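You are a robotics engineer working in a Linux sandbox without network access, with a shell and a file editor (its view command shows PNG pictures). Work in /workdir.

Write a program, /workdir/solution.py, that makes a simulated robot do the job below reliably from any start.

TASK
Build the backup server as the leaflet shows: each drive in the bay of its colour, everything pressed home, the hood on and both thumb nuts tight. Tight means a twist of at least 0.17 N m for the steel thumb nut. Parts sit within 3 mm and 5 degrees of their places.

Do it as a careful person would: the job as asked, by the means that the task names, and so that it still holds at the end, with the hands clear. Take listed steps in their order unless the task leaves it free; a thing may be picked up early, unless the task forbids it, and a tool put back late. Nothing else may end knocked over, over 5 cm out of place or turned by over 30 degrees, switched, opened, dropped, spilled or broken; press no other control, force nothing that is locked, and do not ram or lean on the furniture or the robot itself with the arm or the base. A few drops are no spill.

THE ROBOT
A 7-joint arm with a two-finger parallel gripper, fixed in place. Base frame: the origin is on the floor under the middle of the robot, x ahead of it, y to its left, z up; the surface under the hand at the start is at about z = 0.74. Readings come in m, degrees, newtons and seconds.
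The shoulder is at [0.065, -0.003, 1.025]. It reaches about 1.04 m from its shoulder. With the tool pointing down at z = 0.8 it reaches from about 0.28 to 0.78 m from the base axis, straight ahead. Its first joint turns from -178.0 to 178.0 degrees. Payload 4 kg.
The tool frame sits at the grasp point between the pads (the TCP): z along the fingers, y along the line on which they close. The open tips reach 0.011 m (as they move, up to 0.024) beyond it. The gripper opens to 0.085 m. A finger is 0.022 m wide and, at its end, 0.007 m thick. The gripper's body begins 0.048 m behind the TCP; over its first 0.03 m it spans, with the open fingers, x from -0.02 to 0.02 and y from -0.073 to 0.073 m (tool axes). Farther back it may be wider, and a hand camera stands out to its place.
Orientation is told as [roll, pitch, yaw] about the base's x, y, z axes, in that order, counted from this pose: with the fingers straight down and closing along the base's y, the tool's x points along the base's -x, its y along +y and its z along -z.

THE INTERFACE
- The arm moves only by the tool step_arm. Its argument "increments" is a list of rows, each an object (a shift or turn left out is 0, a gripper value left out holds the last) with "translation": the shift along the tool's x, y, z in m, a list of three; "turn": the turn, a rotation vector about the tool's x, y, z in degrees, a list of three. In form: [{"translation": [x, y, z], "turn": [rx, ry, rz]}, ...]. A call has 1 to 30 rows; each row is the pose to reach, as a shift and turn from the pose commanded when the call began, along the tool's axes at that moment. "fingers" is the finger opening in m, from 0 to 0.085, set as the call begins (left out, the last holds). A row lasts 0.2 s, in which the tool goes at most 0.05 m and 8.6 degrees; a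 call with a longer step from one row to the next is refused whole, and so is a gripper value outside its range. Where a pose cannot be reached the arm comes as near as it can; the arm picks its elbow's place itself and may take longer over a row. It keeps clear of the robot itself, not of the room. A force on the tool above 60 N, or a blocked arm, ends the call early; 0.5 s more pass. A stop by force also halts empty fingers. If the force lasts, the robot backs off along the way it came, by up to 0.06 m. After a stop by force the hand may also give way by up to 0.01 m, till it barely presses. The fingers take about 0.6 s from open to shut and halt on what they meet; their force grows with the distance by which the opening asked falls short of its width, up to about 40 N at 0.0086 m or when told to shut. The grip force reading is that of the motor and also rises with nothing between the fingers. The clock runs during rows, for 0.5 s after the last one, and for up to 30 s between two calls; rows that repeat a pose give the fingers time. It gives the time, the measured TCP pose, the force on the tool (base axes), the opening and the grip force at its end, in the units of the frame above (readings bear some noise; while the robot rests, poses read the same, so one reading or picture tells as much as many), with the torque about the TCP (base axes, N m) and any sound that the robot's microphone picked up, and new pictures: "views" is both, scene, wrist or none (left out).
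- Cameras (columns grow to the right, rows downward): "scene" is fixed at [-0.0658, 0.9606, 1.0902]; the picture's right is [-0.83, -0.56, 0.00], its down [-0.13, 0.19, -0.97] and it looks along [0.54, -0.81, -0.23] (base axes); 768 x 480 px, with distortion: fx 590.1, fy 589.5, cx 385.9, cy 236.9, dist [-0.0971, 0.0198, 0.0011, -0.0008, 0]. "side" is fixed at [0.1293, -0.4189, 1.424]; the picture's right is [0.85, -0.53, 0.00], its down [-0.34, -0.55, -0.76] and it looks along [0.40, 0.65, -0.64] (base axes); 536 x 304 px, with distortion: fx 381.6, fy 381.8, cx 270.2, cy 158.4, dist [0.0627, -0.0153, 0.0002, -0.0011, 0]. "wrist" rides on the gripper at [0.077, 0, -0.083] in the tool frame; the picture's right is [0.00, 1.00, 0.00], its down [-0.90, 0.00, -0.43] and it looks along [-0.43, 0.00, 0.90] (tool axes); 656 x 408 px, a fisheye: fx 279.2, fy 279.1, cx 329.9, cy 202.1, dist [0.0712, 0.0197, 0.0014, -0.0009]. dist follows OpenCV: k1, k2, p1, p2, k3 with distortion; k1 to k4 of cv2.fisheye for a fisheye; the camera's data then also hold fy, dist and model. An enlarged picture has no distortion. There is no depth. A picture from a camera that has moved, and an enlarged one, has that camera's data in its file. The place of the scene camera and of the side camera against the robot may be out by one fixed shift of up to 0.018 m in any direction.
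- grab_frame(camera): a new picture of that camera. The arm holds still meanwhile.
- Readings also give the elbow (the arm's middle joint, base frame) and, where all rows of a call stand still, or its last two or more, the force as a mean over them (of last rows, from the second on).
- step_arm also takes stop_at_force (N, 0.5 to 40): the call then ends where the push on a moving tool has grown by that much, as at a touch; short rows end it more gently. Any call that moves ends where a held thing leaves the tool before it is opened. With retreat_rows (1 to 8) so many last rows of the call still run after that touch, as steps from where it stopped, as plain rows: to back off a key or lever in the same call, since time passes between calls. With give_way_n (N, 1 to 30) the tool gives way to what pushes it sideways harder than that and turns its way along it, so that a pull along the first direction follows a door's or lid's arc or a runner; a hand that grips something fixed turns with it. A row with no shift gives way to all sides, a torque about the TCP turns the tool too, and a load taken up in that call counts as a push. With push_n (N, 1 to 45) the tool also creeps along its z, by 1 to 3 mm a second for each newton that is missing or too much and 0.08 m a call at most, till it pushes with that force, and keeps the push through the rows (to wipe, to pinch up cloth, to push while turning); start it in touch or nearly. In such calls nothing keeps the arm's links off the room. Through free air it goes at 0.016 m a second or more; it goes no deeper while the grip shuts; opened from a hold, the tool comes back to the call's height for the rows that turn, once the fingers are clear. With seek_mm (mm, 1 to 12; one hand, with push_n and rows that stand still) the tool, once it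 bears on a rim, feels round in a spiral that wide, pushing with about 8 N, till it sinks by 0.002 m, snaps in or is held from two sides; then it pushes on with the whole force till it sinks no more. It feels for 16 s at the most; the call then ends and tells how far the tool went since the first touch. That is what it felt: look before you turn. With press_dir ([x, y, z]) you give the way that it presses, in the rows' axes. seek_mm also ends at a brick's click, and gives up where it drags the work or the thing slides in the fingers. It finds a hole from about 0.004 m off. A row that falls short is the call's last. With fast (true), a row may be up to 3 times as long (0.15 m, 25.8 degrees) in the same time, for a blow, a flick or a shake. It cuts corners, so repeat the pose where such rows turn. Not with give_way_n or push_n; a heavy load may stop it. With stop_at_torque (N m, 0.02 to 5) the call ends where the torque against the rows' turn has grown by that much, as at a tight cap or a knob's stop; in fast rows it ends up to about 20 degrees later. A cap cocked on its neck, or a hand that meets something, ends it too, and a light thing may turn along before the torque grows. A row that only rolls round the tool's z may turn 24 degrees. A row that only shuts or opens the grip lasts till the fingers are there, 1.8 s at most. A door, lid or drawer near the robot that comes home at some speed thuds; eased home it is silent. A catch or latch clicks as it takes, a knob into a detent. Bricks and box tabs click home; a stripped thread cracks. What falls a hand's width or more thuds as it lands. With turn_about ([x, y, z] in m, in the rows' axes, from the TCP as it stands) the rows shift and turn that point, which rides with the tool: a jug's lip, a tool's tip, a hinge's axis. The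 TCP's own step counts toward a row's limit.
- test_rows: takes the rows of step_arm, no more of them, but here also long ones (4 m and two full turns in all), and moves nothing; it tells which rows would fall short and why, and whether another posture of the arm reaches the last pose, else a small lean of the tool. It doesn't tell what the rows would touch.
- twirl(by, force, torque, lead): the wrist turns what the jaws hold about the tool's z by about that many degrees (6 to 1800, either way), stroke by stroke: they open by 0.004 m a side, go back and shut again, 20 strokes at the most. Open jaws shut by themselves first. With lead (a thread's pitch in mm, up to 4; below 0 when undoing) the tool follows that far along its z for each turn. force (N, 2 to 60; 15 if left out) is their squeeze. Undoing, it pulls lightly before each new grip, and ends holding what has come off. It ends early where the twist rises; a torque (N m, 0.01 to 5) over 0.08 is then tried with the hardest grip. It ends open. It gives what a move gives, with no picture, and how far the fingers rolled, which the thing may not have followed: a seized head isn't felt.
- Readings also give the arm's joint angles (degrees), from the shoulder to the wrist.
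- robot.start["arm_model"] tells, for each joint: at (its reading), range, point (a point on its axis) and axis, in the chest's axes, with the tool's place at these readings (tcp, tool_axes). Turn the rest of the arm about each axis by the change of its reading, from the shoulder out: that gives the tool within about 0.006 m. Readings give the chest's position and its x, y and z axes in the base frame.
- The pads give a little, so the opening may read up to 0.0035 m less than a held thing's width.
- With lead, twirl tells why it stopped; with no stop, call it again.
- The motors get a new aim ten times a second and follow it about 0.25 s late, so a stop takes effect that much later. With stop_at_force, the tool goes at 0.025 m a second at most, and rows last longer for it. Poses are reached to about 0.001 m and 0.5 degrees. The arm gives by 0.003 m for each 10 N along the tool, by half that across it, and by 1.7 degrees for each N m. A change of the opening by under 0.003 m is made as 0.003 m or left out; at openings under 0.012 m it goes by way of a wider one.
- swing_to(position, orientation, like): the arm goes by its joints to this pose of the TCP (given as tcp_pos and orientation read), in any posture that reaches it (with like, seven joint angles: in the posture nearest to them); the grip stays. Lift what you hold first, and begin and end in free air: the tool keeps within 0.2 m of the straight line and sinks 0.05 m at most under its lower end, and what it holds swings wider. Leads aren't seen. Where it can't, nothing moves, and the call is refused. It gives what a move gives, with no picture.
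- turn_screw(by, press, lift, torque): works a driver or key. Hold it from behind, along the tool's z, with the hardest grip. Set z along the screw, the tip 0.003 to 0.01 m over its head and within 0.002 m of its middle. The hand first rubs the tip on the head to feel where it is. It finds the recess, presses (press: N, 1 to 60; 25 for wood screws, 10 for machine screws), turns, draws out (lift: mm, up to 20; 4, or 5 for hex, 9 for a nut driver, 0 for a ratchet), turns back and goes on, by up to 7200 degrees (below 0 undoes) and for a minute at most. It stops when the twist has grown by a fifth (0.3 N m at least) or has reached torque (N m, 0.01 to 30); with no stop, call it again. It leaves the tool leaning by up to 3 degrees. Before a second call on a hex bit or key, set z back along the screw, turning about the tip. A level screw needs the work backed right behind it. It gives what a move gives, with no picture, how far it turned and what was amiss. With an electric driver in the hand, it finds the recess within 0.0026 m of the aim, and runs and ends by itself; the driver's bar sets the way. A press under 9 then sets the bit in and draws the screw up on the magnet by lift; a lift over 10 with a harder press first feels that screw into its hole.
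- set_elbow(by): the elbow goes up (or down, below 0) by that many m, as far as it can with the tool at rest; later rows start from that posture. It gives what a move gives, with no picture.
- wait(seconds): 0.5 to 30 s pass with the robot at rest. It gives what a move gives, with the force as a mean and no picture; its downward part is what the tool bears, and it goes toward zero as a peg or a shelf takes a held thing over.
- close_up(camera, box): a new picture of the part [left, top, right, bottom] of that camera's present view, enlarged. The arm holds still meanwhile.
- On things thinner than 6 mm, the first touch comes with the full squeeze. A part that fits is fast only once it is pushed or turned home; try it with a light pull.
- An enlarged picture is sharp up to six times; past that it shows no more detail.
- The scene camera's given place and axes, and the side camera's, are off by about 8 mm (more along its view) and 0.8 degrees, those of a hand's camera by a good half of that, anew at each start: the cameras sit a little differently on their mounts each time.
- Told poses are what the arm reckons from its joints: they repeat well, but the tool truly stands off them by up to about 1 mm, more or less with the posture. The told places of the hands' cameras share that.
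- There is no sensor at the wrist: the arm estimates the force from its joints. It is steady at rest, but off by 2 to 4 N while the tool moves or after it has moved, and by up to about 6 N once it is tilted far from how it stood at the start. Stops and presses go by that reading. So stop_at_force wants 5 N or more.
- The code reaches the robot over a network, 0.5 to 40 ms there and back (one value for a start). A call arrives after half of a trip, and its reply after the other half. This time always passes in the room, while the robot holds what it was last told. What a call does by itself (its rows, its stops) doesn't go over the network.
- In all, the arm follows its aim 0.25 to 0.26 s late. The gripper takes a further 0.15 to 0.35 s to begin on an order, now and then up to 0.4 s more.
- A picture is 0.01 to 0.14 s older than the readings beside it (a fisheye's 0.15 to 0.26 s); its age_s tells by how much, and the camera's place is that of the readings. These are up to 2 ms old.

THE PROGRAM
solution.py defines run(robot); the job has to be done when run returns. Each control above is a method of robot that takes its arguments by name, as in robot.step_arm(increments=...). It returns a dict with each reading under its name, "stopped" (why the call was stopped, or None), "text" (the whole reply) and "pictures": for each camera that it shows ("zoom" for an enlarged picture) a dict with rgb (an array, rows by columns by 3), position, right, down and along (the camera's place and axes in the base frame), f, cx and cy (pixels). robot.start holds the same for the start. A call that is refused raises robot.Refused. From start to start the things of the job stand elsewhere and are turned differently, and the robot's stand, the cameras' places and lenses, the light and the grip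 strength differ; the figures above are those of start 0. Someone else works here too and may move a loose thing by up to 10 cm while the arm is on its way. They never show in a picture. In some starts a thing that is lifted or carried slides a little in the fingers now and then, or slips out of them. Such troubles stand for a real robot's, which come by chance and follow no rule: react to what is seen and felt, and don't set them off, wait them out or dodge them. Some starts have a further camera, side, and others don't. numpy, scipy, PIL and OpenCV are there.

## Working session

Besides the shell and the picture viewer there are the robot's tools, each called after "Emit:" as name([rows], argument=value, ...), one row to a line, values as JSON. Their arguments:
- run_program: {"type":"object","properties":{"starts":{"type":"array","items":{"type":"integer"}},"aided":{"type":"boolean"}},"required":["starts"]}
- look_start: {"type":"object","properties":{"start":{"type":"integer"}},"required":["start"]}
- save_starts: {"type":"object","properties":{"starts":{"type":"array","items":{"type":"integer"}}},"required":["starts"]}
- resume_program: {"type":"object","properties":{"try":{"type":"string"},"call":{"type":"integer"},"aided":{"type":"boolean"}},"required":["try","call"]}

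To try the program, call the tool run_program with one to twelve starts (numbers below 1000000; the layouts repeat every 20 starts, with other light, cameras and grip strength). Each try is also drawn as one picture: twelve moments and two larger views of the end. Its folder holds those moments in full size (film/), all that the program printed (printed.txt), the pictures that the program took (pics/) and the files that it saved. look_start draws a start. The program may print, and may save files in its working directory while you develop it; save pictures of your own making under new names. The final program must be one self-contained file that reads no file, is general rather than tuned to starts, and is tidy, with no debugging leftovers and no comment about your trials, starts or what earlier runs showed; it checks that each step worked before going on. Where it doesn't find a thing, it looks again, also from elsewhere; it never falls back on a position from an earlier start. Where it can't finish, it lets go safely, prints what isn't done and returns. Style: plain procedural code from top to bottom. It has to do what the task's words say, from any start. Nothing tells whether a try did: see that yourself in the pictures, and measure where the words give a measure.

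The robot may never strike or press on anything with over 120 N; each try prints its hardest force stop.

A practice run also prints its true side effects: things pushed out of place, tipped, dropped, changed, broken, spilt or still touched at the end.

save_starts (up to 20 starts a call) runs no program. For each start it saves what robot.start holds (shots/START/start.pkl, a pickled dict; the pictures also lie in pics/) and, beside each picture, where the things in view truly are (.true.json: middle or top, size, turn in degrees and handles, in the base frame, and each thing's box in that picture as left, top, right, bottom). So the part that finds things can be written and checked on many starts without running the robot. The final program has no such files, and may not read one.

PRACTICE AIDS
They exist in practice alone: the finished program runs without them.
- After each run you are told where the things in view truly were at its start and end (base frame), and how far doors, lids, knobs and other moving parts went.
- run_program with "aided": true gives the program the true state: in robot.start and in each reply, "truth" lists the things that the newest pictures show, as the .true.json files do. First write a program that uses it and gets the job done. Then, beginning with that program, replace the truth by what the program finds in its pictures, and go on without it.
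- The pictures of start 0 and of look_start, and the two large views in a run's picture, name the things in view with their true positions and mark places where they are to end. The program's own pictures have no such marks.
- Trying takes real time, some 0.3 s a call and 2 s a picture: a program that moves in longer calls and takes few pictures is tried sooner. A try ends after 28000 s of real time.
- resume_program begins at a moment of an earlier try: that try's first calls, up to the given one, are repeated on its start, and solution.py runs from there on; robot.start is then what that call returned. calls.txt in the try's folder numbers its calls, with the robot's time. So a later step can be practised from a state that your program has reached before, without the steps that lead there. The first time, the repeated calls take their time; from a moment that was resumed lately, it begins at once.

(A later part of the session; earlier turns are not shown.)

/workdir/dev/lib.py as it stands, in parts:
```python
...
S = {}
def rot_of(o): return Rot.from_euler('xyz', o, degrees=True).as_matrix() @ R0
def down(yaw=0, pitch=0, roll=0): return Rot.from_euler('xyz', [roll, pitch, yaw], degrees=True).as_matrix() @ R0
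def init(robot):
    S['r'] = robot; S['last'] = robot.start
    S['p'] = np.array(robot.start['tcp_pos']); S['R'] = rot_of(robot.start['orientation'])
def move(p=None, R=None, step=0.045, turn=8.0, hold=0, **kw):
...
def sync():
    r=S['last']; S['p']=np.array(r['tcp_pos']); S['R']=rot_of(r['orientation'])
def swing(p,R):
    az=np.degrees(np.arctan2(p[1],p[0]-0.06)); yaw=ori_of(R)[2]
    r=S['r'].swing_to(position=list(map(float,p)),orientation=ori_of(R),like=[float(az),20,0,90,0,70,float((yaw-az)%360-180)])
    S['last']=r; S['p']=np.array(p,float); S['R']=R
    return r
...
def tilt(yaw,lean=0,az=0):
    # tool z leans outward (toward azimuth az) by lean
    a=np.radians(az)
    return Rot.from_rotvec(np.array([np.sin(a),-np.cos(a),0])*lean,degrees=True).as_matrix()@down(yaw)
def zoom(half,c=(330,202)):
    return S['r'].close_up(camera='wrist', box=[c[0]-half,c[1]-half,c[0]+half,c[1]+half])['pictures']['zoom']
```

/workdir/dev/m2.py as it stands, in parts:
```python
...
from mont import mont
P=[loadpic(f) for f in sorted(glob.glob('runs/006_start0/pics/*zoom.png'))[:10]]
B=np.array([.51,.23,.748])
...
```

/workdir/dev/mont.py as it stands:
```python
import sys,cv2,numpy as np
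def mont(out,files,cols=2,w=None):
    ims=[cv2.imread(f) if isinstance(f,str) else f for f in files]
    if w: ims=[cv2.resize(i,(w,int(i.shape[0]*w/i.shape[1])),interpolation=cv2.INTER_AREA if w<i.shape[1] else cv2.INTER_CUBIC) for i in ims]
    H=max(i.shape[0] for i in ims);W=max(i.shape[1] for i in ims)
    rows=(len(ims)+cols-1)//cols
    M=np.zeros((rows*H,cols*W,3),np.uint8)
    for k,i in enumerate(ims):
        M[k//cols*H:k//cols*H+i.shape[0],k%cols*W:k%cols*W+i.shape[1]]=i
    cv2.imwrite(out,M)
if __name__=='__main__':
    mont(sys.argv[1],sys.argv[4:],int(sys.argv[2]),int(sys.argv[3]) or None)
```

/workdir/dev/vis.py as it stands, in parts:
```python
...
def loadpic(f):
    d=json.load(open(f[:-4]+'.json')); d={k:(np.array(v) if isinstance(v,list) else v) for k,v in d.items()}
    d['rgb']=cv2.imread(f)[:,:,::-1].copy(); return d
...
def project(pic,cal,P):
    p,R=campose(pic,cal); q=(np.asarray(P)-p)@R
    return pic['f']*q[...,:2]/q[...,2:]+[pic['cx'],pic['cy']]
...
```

View /workdir/v/a.png

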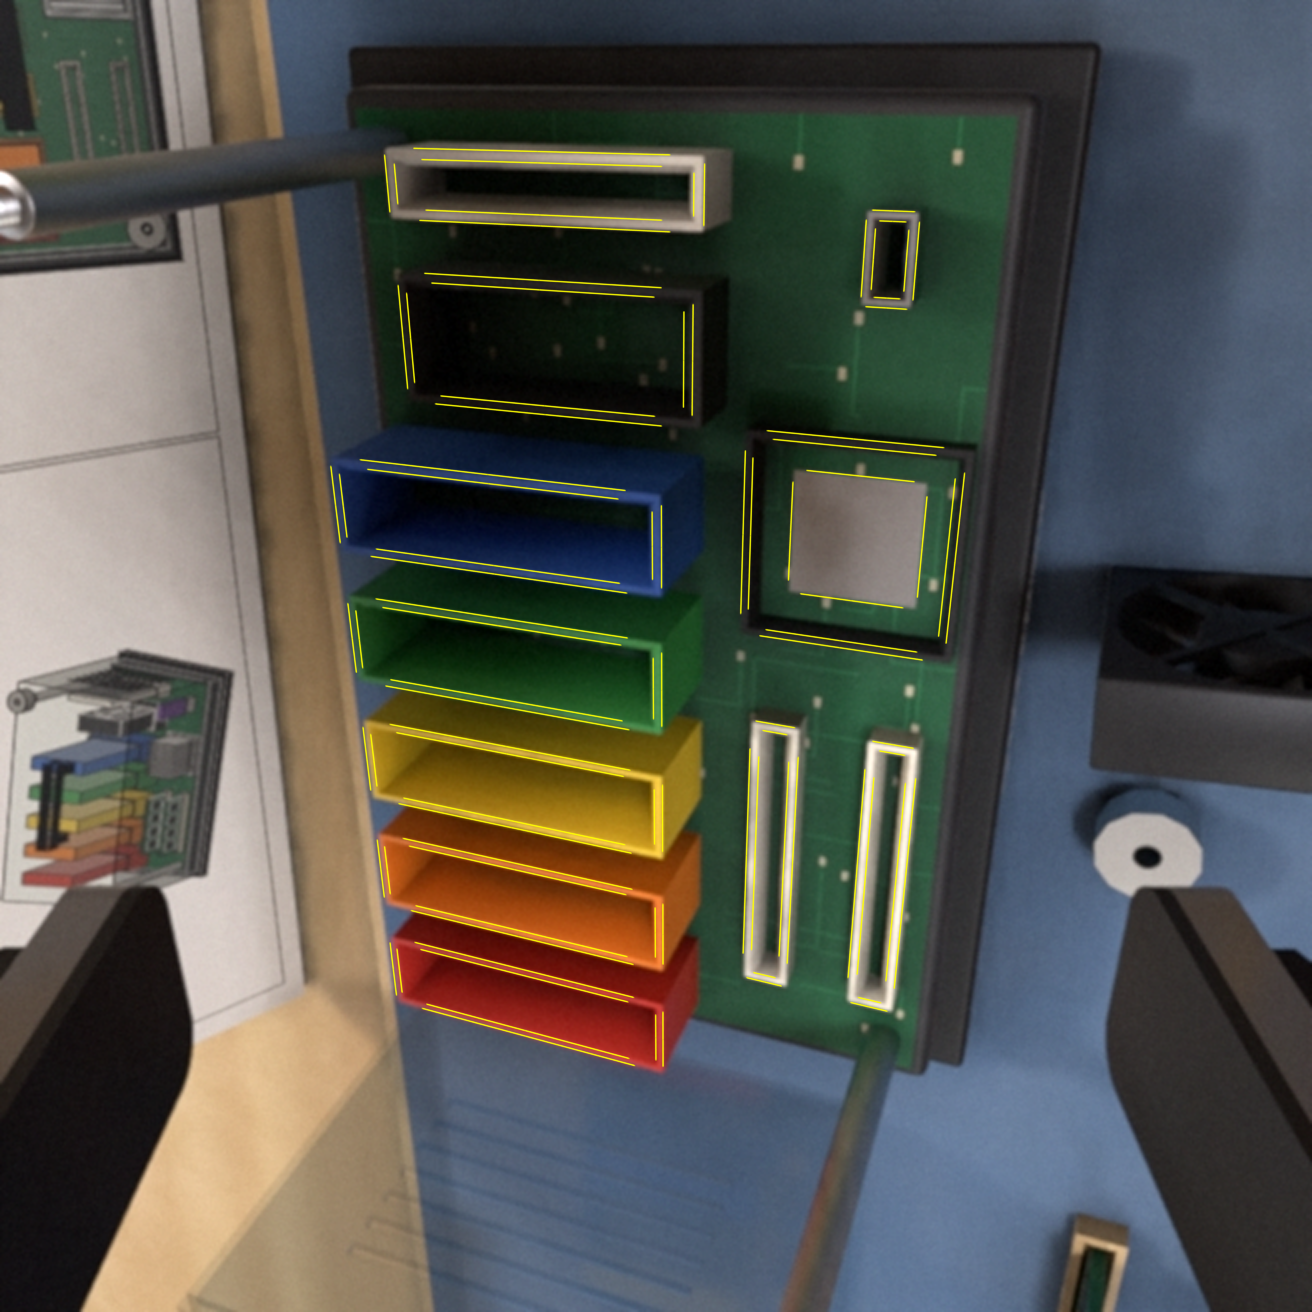

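```bash
cd /workdir; cat > dev/e1.py <<'E'
def run(robot):
    init(robot)
    sc=robot.start['pictures']['scene']
    p=np.array([0.36,0.42,1.0])
    d=p-sc['position']; a=np.degrees(np.arctan2(d[1],d[0]))
    swing(p+[0,0,.05],down(a+270))
    def shot(n,half=110,dz=0.09):
        q=np.array(S['last']['tcp_pos'])+[0,0,dz]-sc['position']; u=sc['cx']+sc['f']*(q@sc['right'])/(q@sc['along']); v=sc['cy']+sc['f']*(q@sc['down'])/(q@sc['along'])
        robot.close_up(camera='scene',box=[int(u-half*1.6),int(v-half),int(u+half*1.6),int(v+half)])
        print(n,S['last']['tcp_pos'],S['last']['orientation'],S['last']['grip_width'])
    move(p,hold=2); shot('side')
    move(p,down(a+180),hold=2); shot('front')
    move(hold=4,fingers=0.03); shot('front30')
    move(hold=4,fingers=0.0); shot('front0')
    zoom(55,(330,255))
    move(hold=4,fingers=0.03); zoom(70,(330,255))
    move(hold=4,fingers=0.085); zoom(130,(330,255))
E
cat dev/lib.py dev/e1.py > solution.py
```

```text
(no output)
```

Emit:
run_program(starts=[0])

```text
start 0: the program crashed; ended at 9 s after 3 calls; force stops 0; side effects: none; picture: runs/007_start0/film.png
truly, at the start (base frame, m): cooling fan middle [0.382, 0.218, 0.778], turned -86.0 degrees; dust filter middle [0.4, -0.035, 0.785], turned -90.0 degrees; clear server hood middle [0.53, 0.513, 0.825], turned -90.0 degrees; memory module middle [0.385, 0.45, 0.763], turned -90.0 degrees; memory module middle [0.335, 0.45, 0.763], turned -90.0 degrees; heat sink middle [0.417, 0.537, 0.764], turned -14.0 degrees; boot stick middle [0.4, -0.105, 0.77], turned -90.0 degrees; red disk drive middle [0.545, 0.003, 0.798], turned -90.0 degrees; orange disk drive middle [0.545, -0.138, 0.798], turned -90.0 degrees; yellow disk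 drive middle [0.545, -0.091, 0.798], turned -90.0 degrees; green disk drive middle [0.545, 0.05, 0.798], turned -90.0 degrees; blue disk drive middle [0.545, -0.044, 0.798], turned -90.0 degrees; steel thumb nut middle [0.394, 0.276, 0.755], turned -66.0 degrees; steel thumb nut middle [0.462, -0.033, 0.755], turned -135.0 degrees; blue work board middle [0.46, 0.23, 0.753], turned -90.0 degrees; server base middle [0.51, 0.23, 0.823], turned -90.0 degrees
truly, at the end (base frame, m): cooling fan middle [0.382, 0.218, 0.778], turned -86.0 degrees; dust filter middle [0.4, -0.035, 0.785], turned -90.0 degrees; clear server hood middle [0.53, 0.513, 0.825], turned -90.0 degrees; memory module middle [0.385, 0.45, 0.763], turned -90.0 degrees; memory module middle [0.335, 0.45, 0.763], turned -90.0 degrees; heat sink middle [0.417, 0.537, 0.764], turned -14.0 degrees; boot stick middle [0.4, -0.105, 0.77], turned -90.0 degrees; red disk drive middle [0.545, 0.003, 0.798], turned -90.0 degrees; orange disk drive middle [0.545, -0.138, 0.798], turned -90.0 degrees; yellow disk drive middle [0.545, -0.091, 0.798], turned -90.0 degrees; green disk drive middle [0.545, 0.05, 0.798], turned -90.0 degrees; blue disk drive middle [0.545, -0.044, 0.798], turned -90.0 degrees; steel thumb nut middle [0.394, 0.276, 0.755], turned -66.0 degrees; steel thumb nut middle [0.462, -0.033, 0.755], turned -135.0 degrees; server base middle [0.51, 0.23, 0.823], turned -90.0 degrees; blue work board middle [0.46, 0.23, 0.753], turned -90.0 degrees
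Traceback (most recent call last):
  File "solution.py", line 56, in run
    move(p,hold=2); shot('side')
                    ~~~~^^^^^^^^
  File "solution.py", line 54, in shot
    robot.close_up(camera='scene',box=[int(u-half*1.6),int(v-half),int(u+half*1.6),int(v+half)])
    ~~~~~~~~~~~~~~^^^^^^^^^^^^^^^^^^^^^^^^^^^^^^^^^^^^^^^^^^^^^^^^^^^^^^^^^^^^^^^^^^^^^^^^^^^^^^
Refused: -11 is not a number from 0 to 480
```

```bash
cd /workdir; sed -i 's/p=np.array(\[0.36,0.42,1.0\])/p=np.array([0.34,0.38,0.93])/; s/half=110/half=95/' dev/e1.py; cat dev/lib.py dev/e1.py > solution.py
```

```text
(no output)
```

Emit:
run_program(starts=[0])

```text
start 0: the program ran to its end; ended at 21 s after 14 calls; force stops 0; side effects: none; picture: runs/008_start0/film.png
truly, at the start (base frame, m): cooling fan middle [0.382, 0.218, 0.778], turned -86.0 degrees; dust filter middle [0.4, -0.035, 0.785], turned -90.0 degrees; clear server hood middle [0.53, 0.513, 0.825], turned -90.0 degrees; memory module middle [0.385, 0.45, 0.763], turned -90.0 degrees; memory module middle [0.335, 0.45, 0.763], turned -90.0 degrees; heat sink middle [0.417, 0.537, 0.764], turned -14.0 degrees; boot stick middle [0.4, -0.105, 0.77], turned -90.0 degrees; red disk drive middle [0.545, 0.003, 0.798], turned -90.0 degrees; orange disk drive middle [0.545, -0.138, 0.798], turned -90.0 degrees; yellow disk drive middle [0.545, -0.091, 0.798], turned -90.0 degrees; green disk drive middle [0.545, 0.05, 0.798], turned -90.0 degrees; blue disk drive middle [0.545, -0.044, 0.798], turned -90.0 degrees; steel thumb nut middle [0.394, 0.276, 0.755], turned -66.0 degrees; steel thumb nut middle [0.462, -0.033, 0.755], turned -135.0 degrees; blue work board middle [0.46, 0.23, 0.753],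 turned -90.0 degrees; server base middle [0.51, 0.23, 0.823], turned -90.0 degrees
truly, at the end (base frame, m): cooling fan middle [0.382, 0.218, 0.778], turned -86.0 degrees; dust filter middle [0.4, -0.035, 0.785], turned -90.0 degrees; clear server hood middle [0.53, 0.513, 0.825], turned -90.0 degrees; memory module middle [0.385, 0.45, 0.763], turned -90.0 degrees; memory module middle [0.335, 0.45, 0.763], turned -90.0 degrees; heat sink middle [0.417, 0.537, 0.764], turned -14.0 degrees; boot stick middle [0.4, -0.105, 0.77], turned -90.0 degrees; red disk drive middle [0.545, 0.003, 0.798], turned -90.0 degrees; orange disk drive middle [0.545, -0.138, 0.798], turned -90.0 degrees; yellow disk drive middle [0.545, -0.091, 0.798], turned -90.0 degrees; green disk drive middle [0.545, 0.05, 0.798], turned -90.0 degrees; blue disk drive middle [0.545, -0.044, 0.798], turned -90.0 degrees; steel thumb nut middle [0.394, 0.276, 0.755], turned -66.0 degrees; steel thumb nut middle [0.462, -0.033, 0.755], turned -135.0 degrees; blue work board middle [0.46, 0.23, 0.753], turned -90.0 degrees; server base middle [0.51, 0.23, 0.823], turned -90.0 degrees
side [0.3403, 0.3795, 0.9299] [-0.1, -0.2, -145.1] 0.0853
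front [0.3395, 0.38, 0.93] [-0.2, 0.0, 125.1] 0.0853
front30 [0.3395, 0.38, 0.9301] [-0.2, 0.0, 125.1] 0.0301
front0 [0.3395, 0.38, 0.9301] [-0.2, 0.0, 125.1] 0.0
```

```bash
cd /workdir; cat > dev/m3.py <<'E'
import sys; sys.path.insert(0,'dev')
from vis import *
from mont import mont
from lib import rot_of
import ast,re
d=sorted(glob.glob('runs/*'))[-1]
f=sorted(glob.glob(d+'/pics/*zoom.png'))
L=[l for l in open(d+'/printed.txt') if l.startswith(('side','front'))]
ims=[]
for fn,l in zip(f[:4],L):
    p,o=[ast.literal_eval(x) for x in re.findall(r'\[.*?\]',l)]
    R=rot_of(o); pic=loadpic(fn)
    u=R[:,0] if l.startswith('side') else R[:,1]
    a,b=np.meshgrid(np.arange(-120,120,.4),np.arange(-200,40,.4))
    W=np.array(p)+(a[...,None]*u+b[...,None]*R[:,2])/1000
    uv=project(pic,np.zeros(6),W).astype(np.float32)
    im=cv2.remap(np.clip((pic['rgb'][:,:,::-1]/255)**.6*290,0,255).astype(np.uint8),uv,None,cv2.INTER_CUBIC)
    for k in range(0,600,50):
        cv2.line(im,(k,0),(k,599),(0,255,0),1); cv2.line(im,(0,k),(599,k),(0,255,0),1)
        cv2.putText(im,str(int(k*.4-120)),(k,12),0,.4,(255,255,255)); cv2.putText(im,str(int(k*.4-200)),(0,k),0,.4,(255,255,255))
    ims.append(im)
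mont('v/a.png',ims,2)
mont('v/b.png',f[4:],3,500)
E
python3 dev/m3.py
```

```text
(no output)
```

View /workdir/v/a.png

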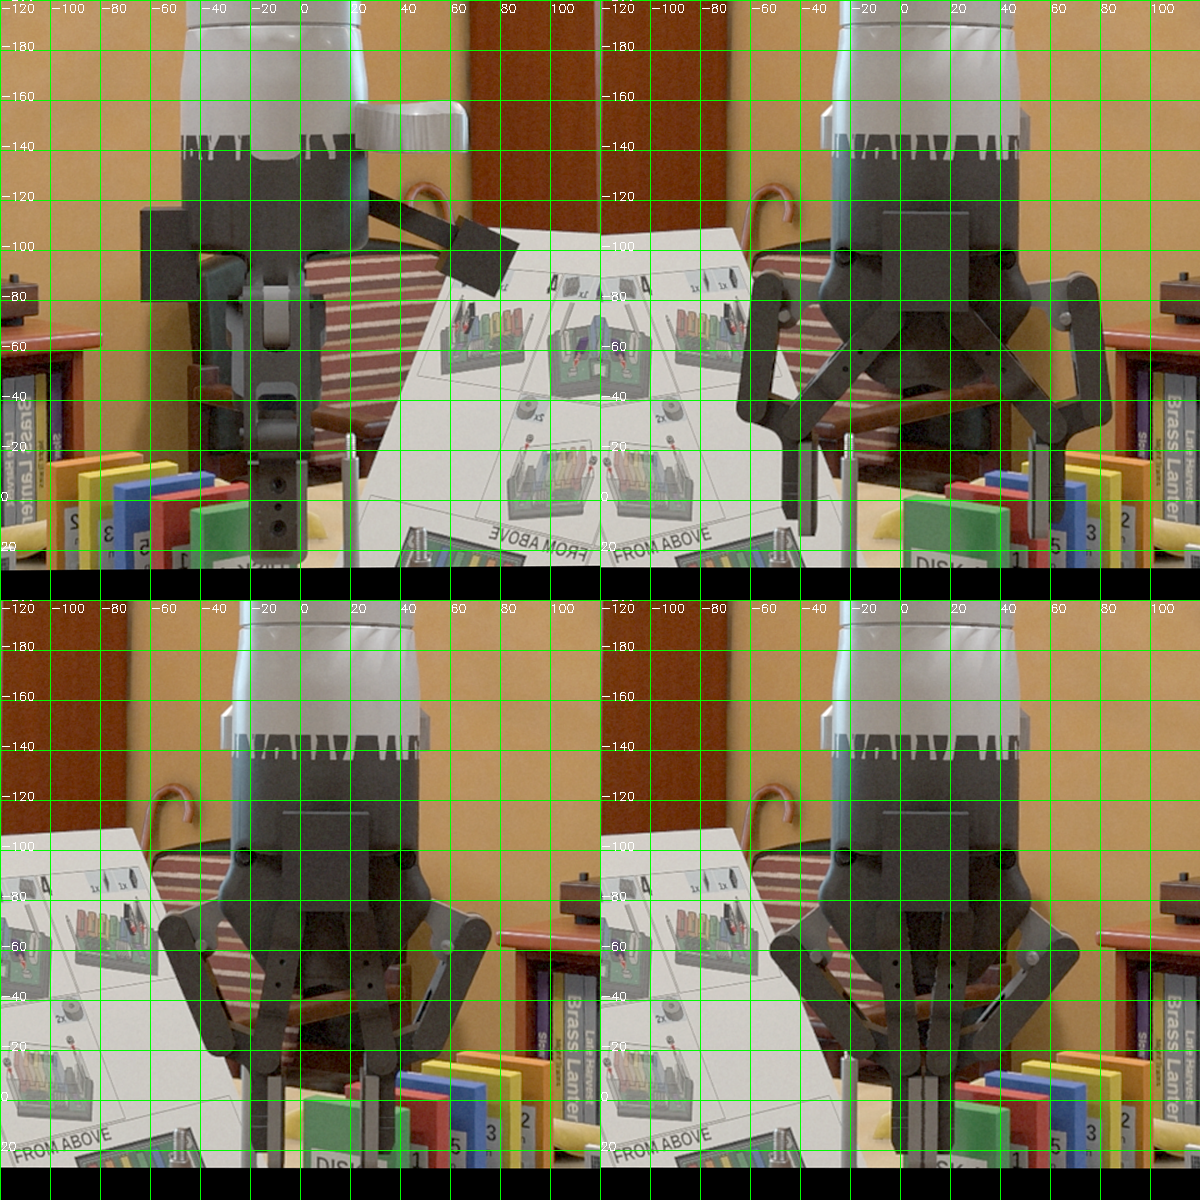

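View /workdir/v/b.png

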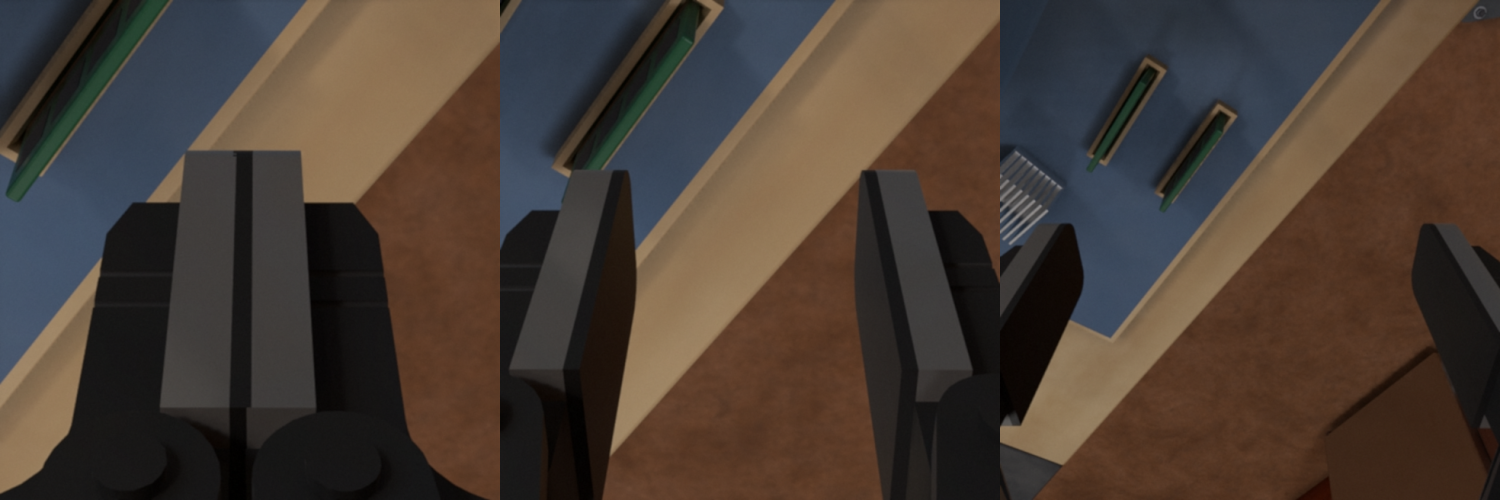

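```bash
cd /workdir; cat >> dev/lib.py <<'E'
KNOWN=('clock','tcp_pos','orientation','contact_force','torque','grip_width','gripper_force','joint angles','elbow','chest','joints allow')
def extra(r): return [l for l in r['text'].split('\n') if not l.startswith(KNOWN)]
def show(r, tag=''):
    print(tag, r['clock'], r['tcp_pos'], r['orientation'], 'F', r['contact_force'], 'T', r['torque'], 'w', r['grip_width'], r['gripper_force'], r['stopped'] or '', extra(r) or '')
def tip(w): return 0.011+np.sqrt(0.0575**2-(w/2-0.0055)**2)-0.044
def fingers(w,n=1): return move(hold=n-1,fingers=w)
def truth(name):
    r=S['r'].grab_frame(camera='wrist')
    return [t for t in r['truth'] if name in t['name']]
def pt(name):
    for t in truth(name): print('   TRUE',t['name'],t['centre'],t['yaw'],t['tilt'])
E
sed -i "s/        print('   !!'.*/        pass/" dev/lib.py
cat > dev/e1.py <<'E'
B=np.array([0.51,0.23,0.748])
def job(name,src,dst,R,w,depth,openw,rise):
    # src,dst: top-centre of the part before / after
    off=-R[:,2]*tip(w)+[0,0,-depth]
    src=np.array(src); dst=np.array(dst)
    hi=0.99
    move([*S['p'][:2],hi]); move([*(src+off)[:2],hi],R,fingers=openw)
    move(src+off+[0,0,0.03]); show(move(src+off,step=0.015,hold=1),name+' at')
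    show(fingers(0.0),'shut')
    show(move(S['p']+[0,0,0.03],step=0.01),'lift')
    move([*S['p'][:2],hi]); zoom(110,(330,230))
    move([*(dst+off)[:2],hi]); show(move(dst+off+[0,0,rise+0.008],hold=2),'above'); zoom(110,(330,230))
    print('goal',np.round(dst+off,4))
    for k in range(12):
        r=move(S['p']-[0,0,0.004 if k else rise-0.004],step=0.004,hold=2); show(r,'  d')
        if r['contact_force'][2]>30 or r['stopped']: break
    pt(name)
    show(fingers(w+0.008),'open')
    move(S['p']+[0,0,0.06]); pt(name)
def run(robot):
    init(robot)
    swing([0.4,0.35,1.05],down(120))
    R=tilt(90,12,90)
    job('memory',[0.385,0.45,0.778],B+[-0.0314,0.0523,0.059],R,0.004,0.013,0.02,0.009)
    job('memory',[0.335,0.45,0.778],B+[-0.0589,0.0523,0.059],R,0.004,0.013,0.02,0.009)
E
cat dev/lib.py dev/e1.py > solution.py
```

```text
(no output)
```

Emit:
run_program(starts=[0], aided=true)

```text
start 0: the program ran to its end; ended at 65 s after 47 calls; force stops 0; side effects: none; picture: runs/009_start0/film.png
truly, at the start (base frame, m): cooling fan middle [0.382, 0.218, 0.778], turned -86.0 degrees; dust filter middle [0.4, -0.035, 0.785], turned -90.0 degrees; clear server hood middle [0.53, 0.513, 0.825], turned -90.0 degrees; memory module middle [0.385, 0.45, 0.763], turned -90.0 degrees; memory module middle [0.335, 0.45, 0.763], turned -90.0 degrees; heat sink middle [0.417, 0.537, 0.764], turned -14.0 degrees; boot stick middle [0.4, -0.105, 0.77], turned -90.0 degrees; red disk drive middle [0.545, 0.003, 0.798], turned -90.0 degrees; orange disk drive middle [0.545, -0.138, 0.798], turned -90.0 degrees; yellow disk drive middle [0.545, -0.091, 0.798], turned -90.0 degrees; green disk drive middle [0.545, 0.05, 0.798], turned -90.0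 degrees; blue disk drive middle [0.545, -0.044, 0.798], turned -90.0 degrees; steel thumb nut middle [0.394, 0.276, 0.755], turned -66.0 degrees; steel thumb nut middle [0.462, -0.033, 0.755], turned -135.0 degrees; blue work board middle [0.46, 0.23, 0.753], turned -90.0 degrees; server base middle [0.51, 0.23, 0.823], turned -90.0 degrees
truly, at the end (base frame, m): cooling fan middle [0.382, 0.218, 0.778], turned -86.0 degrees; dust filter middle [0.4, -0.035, 0.785], turned -90.0 degrees; clear server hood middle [0.53, 0.513, 0.825], turned -90.0 degrees; memory module middle [0.479, 0.282, 0.793], turned -90.0 degrees; memory module middle [0.452, 0.282, 0.793], turned -90.0 degrees; heat sink middle [0.417, 0.537, 0.764], turned -14.0 degrees; boot stick middle [0.4, -0.105, 0.77], turned -90.0 degrees; red disk drive middle [0.545, 0.003, 0.798], turned -90.0 degrees; orange disk drive middle [0.545, -0.138, 0.798], turned -90.0 degrees; yellow disk drive middle [0.545, -0.091, 0.798], turned -90.0 degrees; green disk drive middle [0.545, 0.05, 0.798], turned -90.0 degrees; blue disk drive middle [0.545, -0.044, 0.798], turned -90.0 degrees; steel thumb nut middle [0.394, 0.276, 0.755], turned -66.0 degrees; steel thumb nut middle [0.462, -0.033, 0.755], turned -135.0 degrees; server base middle [0.51, 0.23, 0.823], turned -90.0 degrees; blue work board middle [0.46, 0.23, 0.753], turned -90.0 degrees
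 force: [-7.11, -9.21, 30.36]', 'heard: snap']
   TRUE memory module [0.479, 0.282, 0.793] -90.0 1
   TRUE memory module [0.335, 0.45, 0.763] -90.0 0
open 37.9 [0.4791, 0.2771, 0.8183] [-0.1, -12.3, 90.0] F [-0.9, -1.7, 1.1] T [0.02, -0.15, -0.11] w 0.0121 0.1  ['mean force: [-0.84, -2.1, 1.22]']
   TRUE memory module [0.479, 0.282, 0.793] -90.0 0
   TRUE memory module [0.335, 0.45, 0.763] -90.0 0
memory at 44.2 [0.3356, 0.4445, 0.7877] [0.4, -11.8, 90.2] F [0.2, -1.0, 1.4] T [-0.07, -0.07, -0.03] w 0.0201 0.0  
shut 45.3 [0.3347, 0.444, 0.7878] [0.4, -11.8, 90.2] F [0.8, -0.8, 0.8] T [-0.06, 0.04, 0.03] w 0.004 35.8  ['mean force: [0.7, -0.81, 0.96]']
lift 46.6 [0.335, 0.4444, 0.8179] [0.4, -11.8, 90.2] F [-0.3, -0.2, -1.5] T [-0.01, 0.02, -0.09] w 0.004 35.4  
above 51.2 [0.4516, 0.2763, 0.8344] [0.4, -11.7, 90.2] F [-0.4, -0.7, 1.8] T [-0.24, -0.11, 0.02] w 0.004 36.0  ['mean force: [-0.28, -0.49, 1.22]']
goal [0.4511 0.2772 0.8179]
  d 52.6 [0.4517, 0.2768, 0.8292] [0.4, -11.8, 90.2] F [-0.6, -0.8, 1.6] T [-0.06, -0.07, 0.09] w 0.004 36.0  ['mean force: [-0.51, -0.77, 1.54]']
  d 53.9 [0.4515, 0.2768, 0.8256] [0.2, -11.7, 90.1] F [0.0, 0.0, 0.2] T [-0.18, -0.06, -0.14] w 0.004 36.1  ['mean force: [-0.02, -0.16, 0.83]']
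  d 55.2 [0.4522, 0.2762, 0.8247] [0.1, -11.8, 90.1] F [-0.2, -2.4, 5.6] T [-0.18, -0.08, -0.01] w 0.004 35.9  ['mean force: [-0.19, -2.47, 5.51]']
  d 56.5 [0.4523, 0.276, 0.8236] [0.1, -12.0, 90.1] F [-1.6, -3.8, 11.9] T [-0.24, 0.04, -0.08] w 0.004 35.8  ['mean force: [-1.61, -3.84, 11.86]']
  d 57.8 [0.4523, 0.2758, 0.823] [0.1, -12.2, 90.2] F [-3.4, -5.2, 19.1] T [-0.16, 0.12, -0.07] w 0.004 35.9  ['mean force: [-3.45, -5.23, 19.07]']
  d 59.1 [0.4524, 0.2758, 0.8214] [0.1, -12.2, 90.2] F [-4.7, -5.7, 23.1] T [-0.06, -0.01, 0.06] w 0.004 35.7  ['mean force: [-4.7, -5.65, 23.12]']
  d 60.5 [0.4525, 0.2758, 0.8209] [0.1, -12.3, 90.2] F [-6.3, -6.5, 29.0] T [-0.13, 0.02, 0.05] w 0.004 36.1  ['mean force: [-6.28, -6.62, 29.02]']
  d 61.8 [0.4526, 0.2762, 0.817] [0.0, -12.1, 90.2] F [-6.3, -7.8, 31.3] T [-0.37, -0.02, 0.16] w 0.004 35.8  ['mean force: [-6.27, -7.87, 31.1]', 'heard: snap']
   TRUE memory module [0.479, 0.282, 0.793] -90.0 0
   TRUE memory module [0.452, 0.282, 0.793] -90.0 1
open 64.1 [0.4525, 0.2762, 0.817] [0.0, -12.1, 90.3] F [-0.3, -0.3, 1.5] T [-0.13, -0.25, 0.14] w 0.0121 0.1  ['mean force: [-0.38, -0.39, 1.49]']
   TRUE memory module [0.479, 0.282, 0.793] -90.0 0
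   TRUE memory module [0.452, 0.282, 0.793] -90.0 0
```

```bash
cd /workdir; d=$(ls -d runs/* | tail -1); cat $d/printed.txt | head -40
```

```text
memory at 16.8 [0.3847, 0.4443, 0.7886] [0.1, -11.8, 90.2] F [-0.4, -0.2, 1.8] T [-0.21, 0.03, 0.04] w 0.0201 0.0  
shut 17.9 [0.3852, 0.4448, 0.7887] [0.1, -11.8, 89.7] F [-0.8, -0.8, 0.8] T [-0.04, 0.04, -0.09] w 0.004 35.8  ['mean force: [-0.68, -0.67, 1.08]']
lift 19.2 [0.3851, 0.4455, 0.8195] [0.1, -11.8, 89.8] F [-0.6, -1.1, -0.2] T [0.02, -0.02, -0.25] w 0.004 35.7  
above 25.3 [0.4789, 0.2773, 0.8348] [0.1, -11.9, 89.9] F [0.1, -0.1, -0.4] T [-0.03, 0.03, -0.07] w 0.004 36.0  ['mean force: [0.45, 0.02, -0.1]']
goal [0.4786 0.2772 0.8179]
  d 26.7 [0.4789, 0.2771, 0.8301] [0.1, -11.9, 89.9] F [-0.2, -0.9, 0.6] T [-0.07, 0.23, -0.06] w 0.004 35.7  ['mean force: [-0.12, -0.88, 0.48]']
  d 28.0 [0.479, 0.2771, 0.8265] [0.0, -11.9, 89.9] F [-0.2, -1.5, 0.6] T [-0.06, -0.11, -0.15] w 0.004 36.7  ['mean force: [-0.57, -1.47, 0.8]']
  d 29.3 [0.4793, 0.2768, 0.8254] [0.0, -12.0, 89.9] F [-1.6, -3.7, 6.1] T [0.02, -0.19, -0.16] w 0.004 35.5  ['mean force: [-1.62, -3.62, 6.1]']
  d 30.6 [0.479, 0.2767, 0.8246] [0.0, -12.1, 89.9] F [-2.7, -5.1, 11.7] T [0.03, -0.17, -0.28] w 0.004 36.1  ['mean force: [-2.79, -5.13, 11.74]']
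  d 31.9 [0.4791, 0.2767, 0.824] [0.0, -12.3, 89.9] F [-4.3, -6.6, 18.5] T [0.08, -0.09, -0.27] w 0.004 35.6  ['mean force: [-4.44, -6.63, 18.44]']
  d 33.2 [0.4793, 0.2767, 0.8225] [0.0, -12.3, 89.9] F [-5.0, -7.7, 22.9] T [0.04, 0.03, -0.08] w 0.004 36.2  ['mean force: [-5.02, -7.71, 22.84]']
  d 34.6 [0.4795, 0.2767, 0.8215] [-0.1, -12.5, 89.9] F [-6.6, -8.9, 29.2] T [0.03, 0.09, -0.07] w 0.004 36.0  ['mean force: [-6.64, -8.97, 29.16]']
  d 35.9 [0.4793, 0.277, 0.8182] [-0.1, -12.3, 90.0] F [-7.1, -9.0, 30.6] T [-0.03, 0.05, 0.0] w 0.004 35.7  ['mean force: [-7.11, -9.21, 30.36]', 'heard: snap']
   TRUE memory module [0.479, 0.282, 0.793] -90.0 1
   TRUE memory module [0.335, 0.45, 0.763] -90.0 0
open 37.9 [0.4791, 0.2771, 0.8183] [-0.1, -12.3, 90.0] F [-0.9, -1.7, 1.1] T [0.02, -0.15, -0.11] w 0.0121 0.1  ['mean force: [-0.84, -2.1, 1.22]']
   TRUE memory module [0.479, 0.282, 0.793] -90.0 0
   TRUE memory module [0.335, 0.45, 0.763] -90.0 0
memory at 44.2 [0.3356, 0.4445, 0.7877] [0.4, -11.8, 90.2] F [0.2, -1.0, 1.4] T [-0.07, -0.07, -0.03] w 0.0201 0.0  
shut 45.3 [0.3347, 0.444, 0.7878] [0.4, -11.8, 90.2] F [0.8, -0.8, 0.8] T [-0.06, 0.04, 0.03] w 0.004 35.8  ['mean force: [0.7, -0.81, 0.96]']
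lift 46.6 [0.335, 0.4444, 0.8179] [0.4, -11.8, 90.2] F [-0.3, -0.2, -1.5] T [-0.01, 0.02, -0.09] w 0.004 35.4  
above 51.2 [0.4516, 0.2763, 0.8344] [0.4, -11.7, 90.2] F [-0.4, -0.7, 1.8] T [-0.24, -0.11, 0.02] w 0.004 36.0  ['mean force: [-0.28, -0.49, 1.22]']
goal [0.4511 0.2772 0.8179]
  d 52.6 [0.4517, 0.2768, 0.8292] [0.4, -11.8, 90.2] F [-0.6, -0.8, 1.6] T [-0.06, -0.07, 0.09] w 0.004 36.0  ['mean force: [-0.51, -0.77, 1.54]']
  d 53.9 [0.4515, 0.2768, 0.8256] [0.2, -11.7, 90.1] F [0.0, 0.0, 0.2] T [-0.18, -0.06, -0.14] w 0.004 36.1  ['mean force: [-0.02, -0.16, 0.83]']
  d 55.2 [0.4522, 0.2762, 0.8247] [0.1, -11.8, 90.1] F [-0.2, -2.4, 5.6] T [-0.18, -0.08, -0.01] w 0.004 35.9  ['mean force: [-0.19, -2.47, 5.51]']
  d 56.5 [0.4523, 0.276, 0.8236] [0.1, -12.0, 90.1] F [-1.6, -3.8, 11.9] T [-0.24, 0.04, -0.08] w 0.004 35.8  ['mean force: [-1.61, -3.84, 11.86]']
  d 57.8 [0.4523, 0.2758, 0.823] [0.1, -12.2, 90.2] F [-3.4, -5.2, 19.1] T [-0.16, 0.12, -0.07] w 0.004 35.9  ['mean force: [-3.45, -5.23, 19.07]']
  d 59.1 [0.4524, 0.2758, 0.8214] [0.1, -12.2, 90.2] F [-4.7, -5.7, 23.1] T [-0.06, -0.01, 0.06] w 0.004 35.7  ['mean force: [-4.7, -5.65, 23.12]']
  d 60.5 [0.4525, 0.2758, 0.8209] [0.1, -12.3, 90.2] F [-6.3, -6.5, 29.0] T [-0.13, 0.02, 0.05] w 0.004 36.1  ['mean force: [-6.28, -6.62, 29.02]']
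  d 61.8 [0.4526, 0.2762, 0.817] [0.0, -12.1, 90.2] F [-6.3, -7.8, 31.3] T [-0.37, -0.02, 0.16] w 0.004 35.8  ['mean force: [-6.27, -7.87, 31.1]', 'heard: snap']
   TRUE memory module [0.479, 0.282, 0.793] -90.0 0
   TRUE memory module [0.452, 0.282, 0.793] -90.0 1
open 64.1 [0.4525, 0.2762, 0.817] [0.0, -12.1, 90.3] F [-0.3, -0.3, 1.5] T [-0.13, -0.25, 0.14] w 0.0121 0.1  ['mean force: [-0.38, -0.39, 1.49]']
   TRUE memory module [0.479, 0.282, 0.793] -90.0 0
   TRUE memory module [0.452, 0.282, 0.793] -90.0 0
```

```bash
cd /workdir; d=$(ls -d runs/* | tail -1); python3 dev/mont.py v/a.png 2 600 $(ls $d/pics/*zoom.png | head -2); cat >> dev/lib.py <<'E'
import builtins
_log=open('log.txt','a')
def print(*a): builtins.print(*a,file=_log,flush=True)
def show(r, tag=''):
    print(tag, r['clock'], r['tcp_pos'], r['orientation'], 'F', r['contact_force'], 'w', r['grip_width'], r['gripper_force'], r['stopped'] or '', [e for e in extra(r) if not e.startswith('mean force')] or '')
def press(n,rows=10,**kw):
    d=S['R'].T@[0,0,-1]
    r=S['r'].step_arm(increments=[{}]*rows,push_n=n,press_dir=d.tolist(),**kw); S['last']=r; return r
E
cat > dev/e1.py <<'E'
B=np.array([0.51,0.23,0.748])
def job(name,src,dst,Rs,R,w,depth,openw,rise,err=(0,0,0),seek=None):
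    offs=-Rs[:,2]*tip(w)+[0,0,-depth]
    off=-R[:,2]*tip(w)+[0,0,-depth]
    src=np.array(src); dst=np.array(dst)
    hi=1.04 if name in('sink',) else 1.02
    move([*S['p'][:2],hi]); move([*(src+offs)[:2],hi],Rs,fingers=openw)
    move(src+offs+[0,0,0.03]); move(src+offs,step=0.015,hold=1)
    show(fingers(0.0),name+' shut')
    show(move(S['p']+[0,0,0.03],step=0.01),'lift')
    move([*S['p'][:2],hi])
    move([*(dst+off)[:2],hi],R); show(move(dst+off+err+[0,0,rise+0.008],hold=2),'above'); zoom(110,(330,210))
    print('goal',np.round(dst+off,4))
    show(move(dst+off+err-[0,0,0.005],step=0.004,stop_at_force=6),'touch')
    if seek: show(press(40,seek_mm=seek),'seek')
    else:
        show(press(40),'press')
    show(press(40),'press2')
    pt(name)
    sync(); move(S['p'])
    show(fingers(w+0.008),'open')
    sync(); move(S['p']+[0,0,0.06]); pt(name)
def run(robot):
    init(robot)
    move(S['p']+[0,0,0.15])
    job('sink',[0.417,0.537,0.780],B+[-0.0455,-0.031,0.062],down(76),down(180),0.04,0.018,0.06,0.005)
    job('stick',[0.4,-0.105,0.792],B+[-0.0507,-0.0918,0.074],down(180),down(180),0.018,0.018,0.035,0.012)
    job('fan',[0.382,0.218,0.808],B+[0.0185,-0.0714,0.090],down(184),down(180),0.02,0.022,0.04,0.018)
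    job('filter',[0.4,-0.035,0.823],B+[0.0185,-0.1029,0.105],down(180),down(180),0.006,0.02,0.025,0.018,err=(0.000,0.003,0),seek=5)
    job('blue disk',[0.545,-0.044,0.848],B+[0.0285,-0.035,0.130],down(180),down(180),0.015,0.025,0.03,0.028)
    job('green disk',[0.545,0.05,0.848],B+[0.0285,-0.0015,0.130],down(180),down(180),0.015,0.025,0.03,0.028,err=(0.003,0.002,0),seek=5)
E
cat dev/lib.py dev/e1.py > solution.py
```

```text
(no output)
```

Emit:
resume_program(try="runs/009_start0", call=47, aided=true)

```text
start 0: the program ran to its end; ended at 225 s after 109 calls; force stops 2, the hardest at 77 N; side effects: none; picture: runs/010_start0/film.png
truly, at the start (base frame, m): cooling fan middle [0.382, 0.218, 0.778], turned -86.0 degrees; dust filter middle [0.4, -0.035, 0.785], turned -90.0 degrees; clear server hood middle [0.53, 0.513, 0.825], turned -90.0 degrees; memory module middle [0.385, 0.45, 0.763], turned -90.0 degrees; memory module middle [0.335, 0.45, 0.763], turned -90.0 degrees; heat sink middle [0.417, 0.537, 0.764], turned -14.0 degrees; boot stick middle [0.4, -0.105, 0.77], turned -90.0 degrees; red disk drive middle [0.545, 0.003, 0.798], turned -90.0 degrees; orange disk drive middle [0.545, -0.138, 0.798], turned -90.0 degrees; yellow disk drive middle [0.545, -0.091, 0.798], turned -90.0 degrees; green disk drive middle [0.545, 0.05, 0.798], turned -90.0 degrees; blue disk drive middle [0.545, -0.044, 0.798], turned -90.0 degrees; steel thumb nut middle [0.394, 0.276, 0.755], turned -66.0 degrees; steel thumb nut middle [0.462, -0.033, 0.755], turned -135.0 degrees; blue work board middle [0.46, 0.23, 0.753], turned -90.0 degrees; server base middle [0.51, 0.23, 0.823], turned -90.0 degrees
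truly, at the end (base frame, m): cooling fan middle [0.529, 0.16, 0.808], turned -91.0 degrees; dust filter middle [0.529, 0.129, 0.816], turned -90.0 degrees; clear server hood middle [0.553, 0.512, 0.825], turned -90.0 degrees; memory module middle [0.481, 0.282, 0.793], turned -91.0 degrees; memory module middle [0.454, 0.282, 0.793], turned -90.0 degrees; heat sink middle [0.418, 0.537, 0.764], turned -14.0 degrees; boot stick middle [0.461, 0.14, 0.8], turned -90.0 degrees; red disk drive middle [0.546, 0.003, 0.798], turned -90.0 degrees; orange disk drive middle [0.546, -0.138, 0.798], turned -90.0 degrees; yellow disk drive middle [0.546, -0.091, 0.798], turned -90.0 degrees; green disk drive middle [0.547, 0.044, 0.798], turned -90.0 degrees; blue disk drive middle [0.539, 0.196, 0.828], turned -91.0 degrees; steel thumb nut middle [0.395, 0.276, 0.755], turned -66.0 degrees; steel thumb nut middle [0.463, -0.033, 0.755], turned -135.0 degrees; server base middle [0.512, 0.23, 0.823], turned -90.0 degrees; blue work board middle [0.461, 0.23, 0.753], turned -90.0 degrees
```

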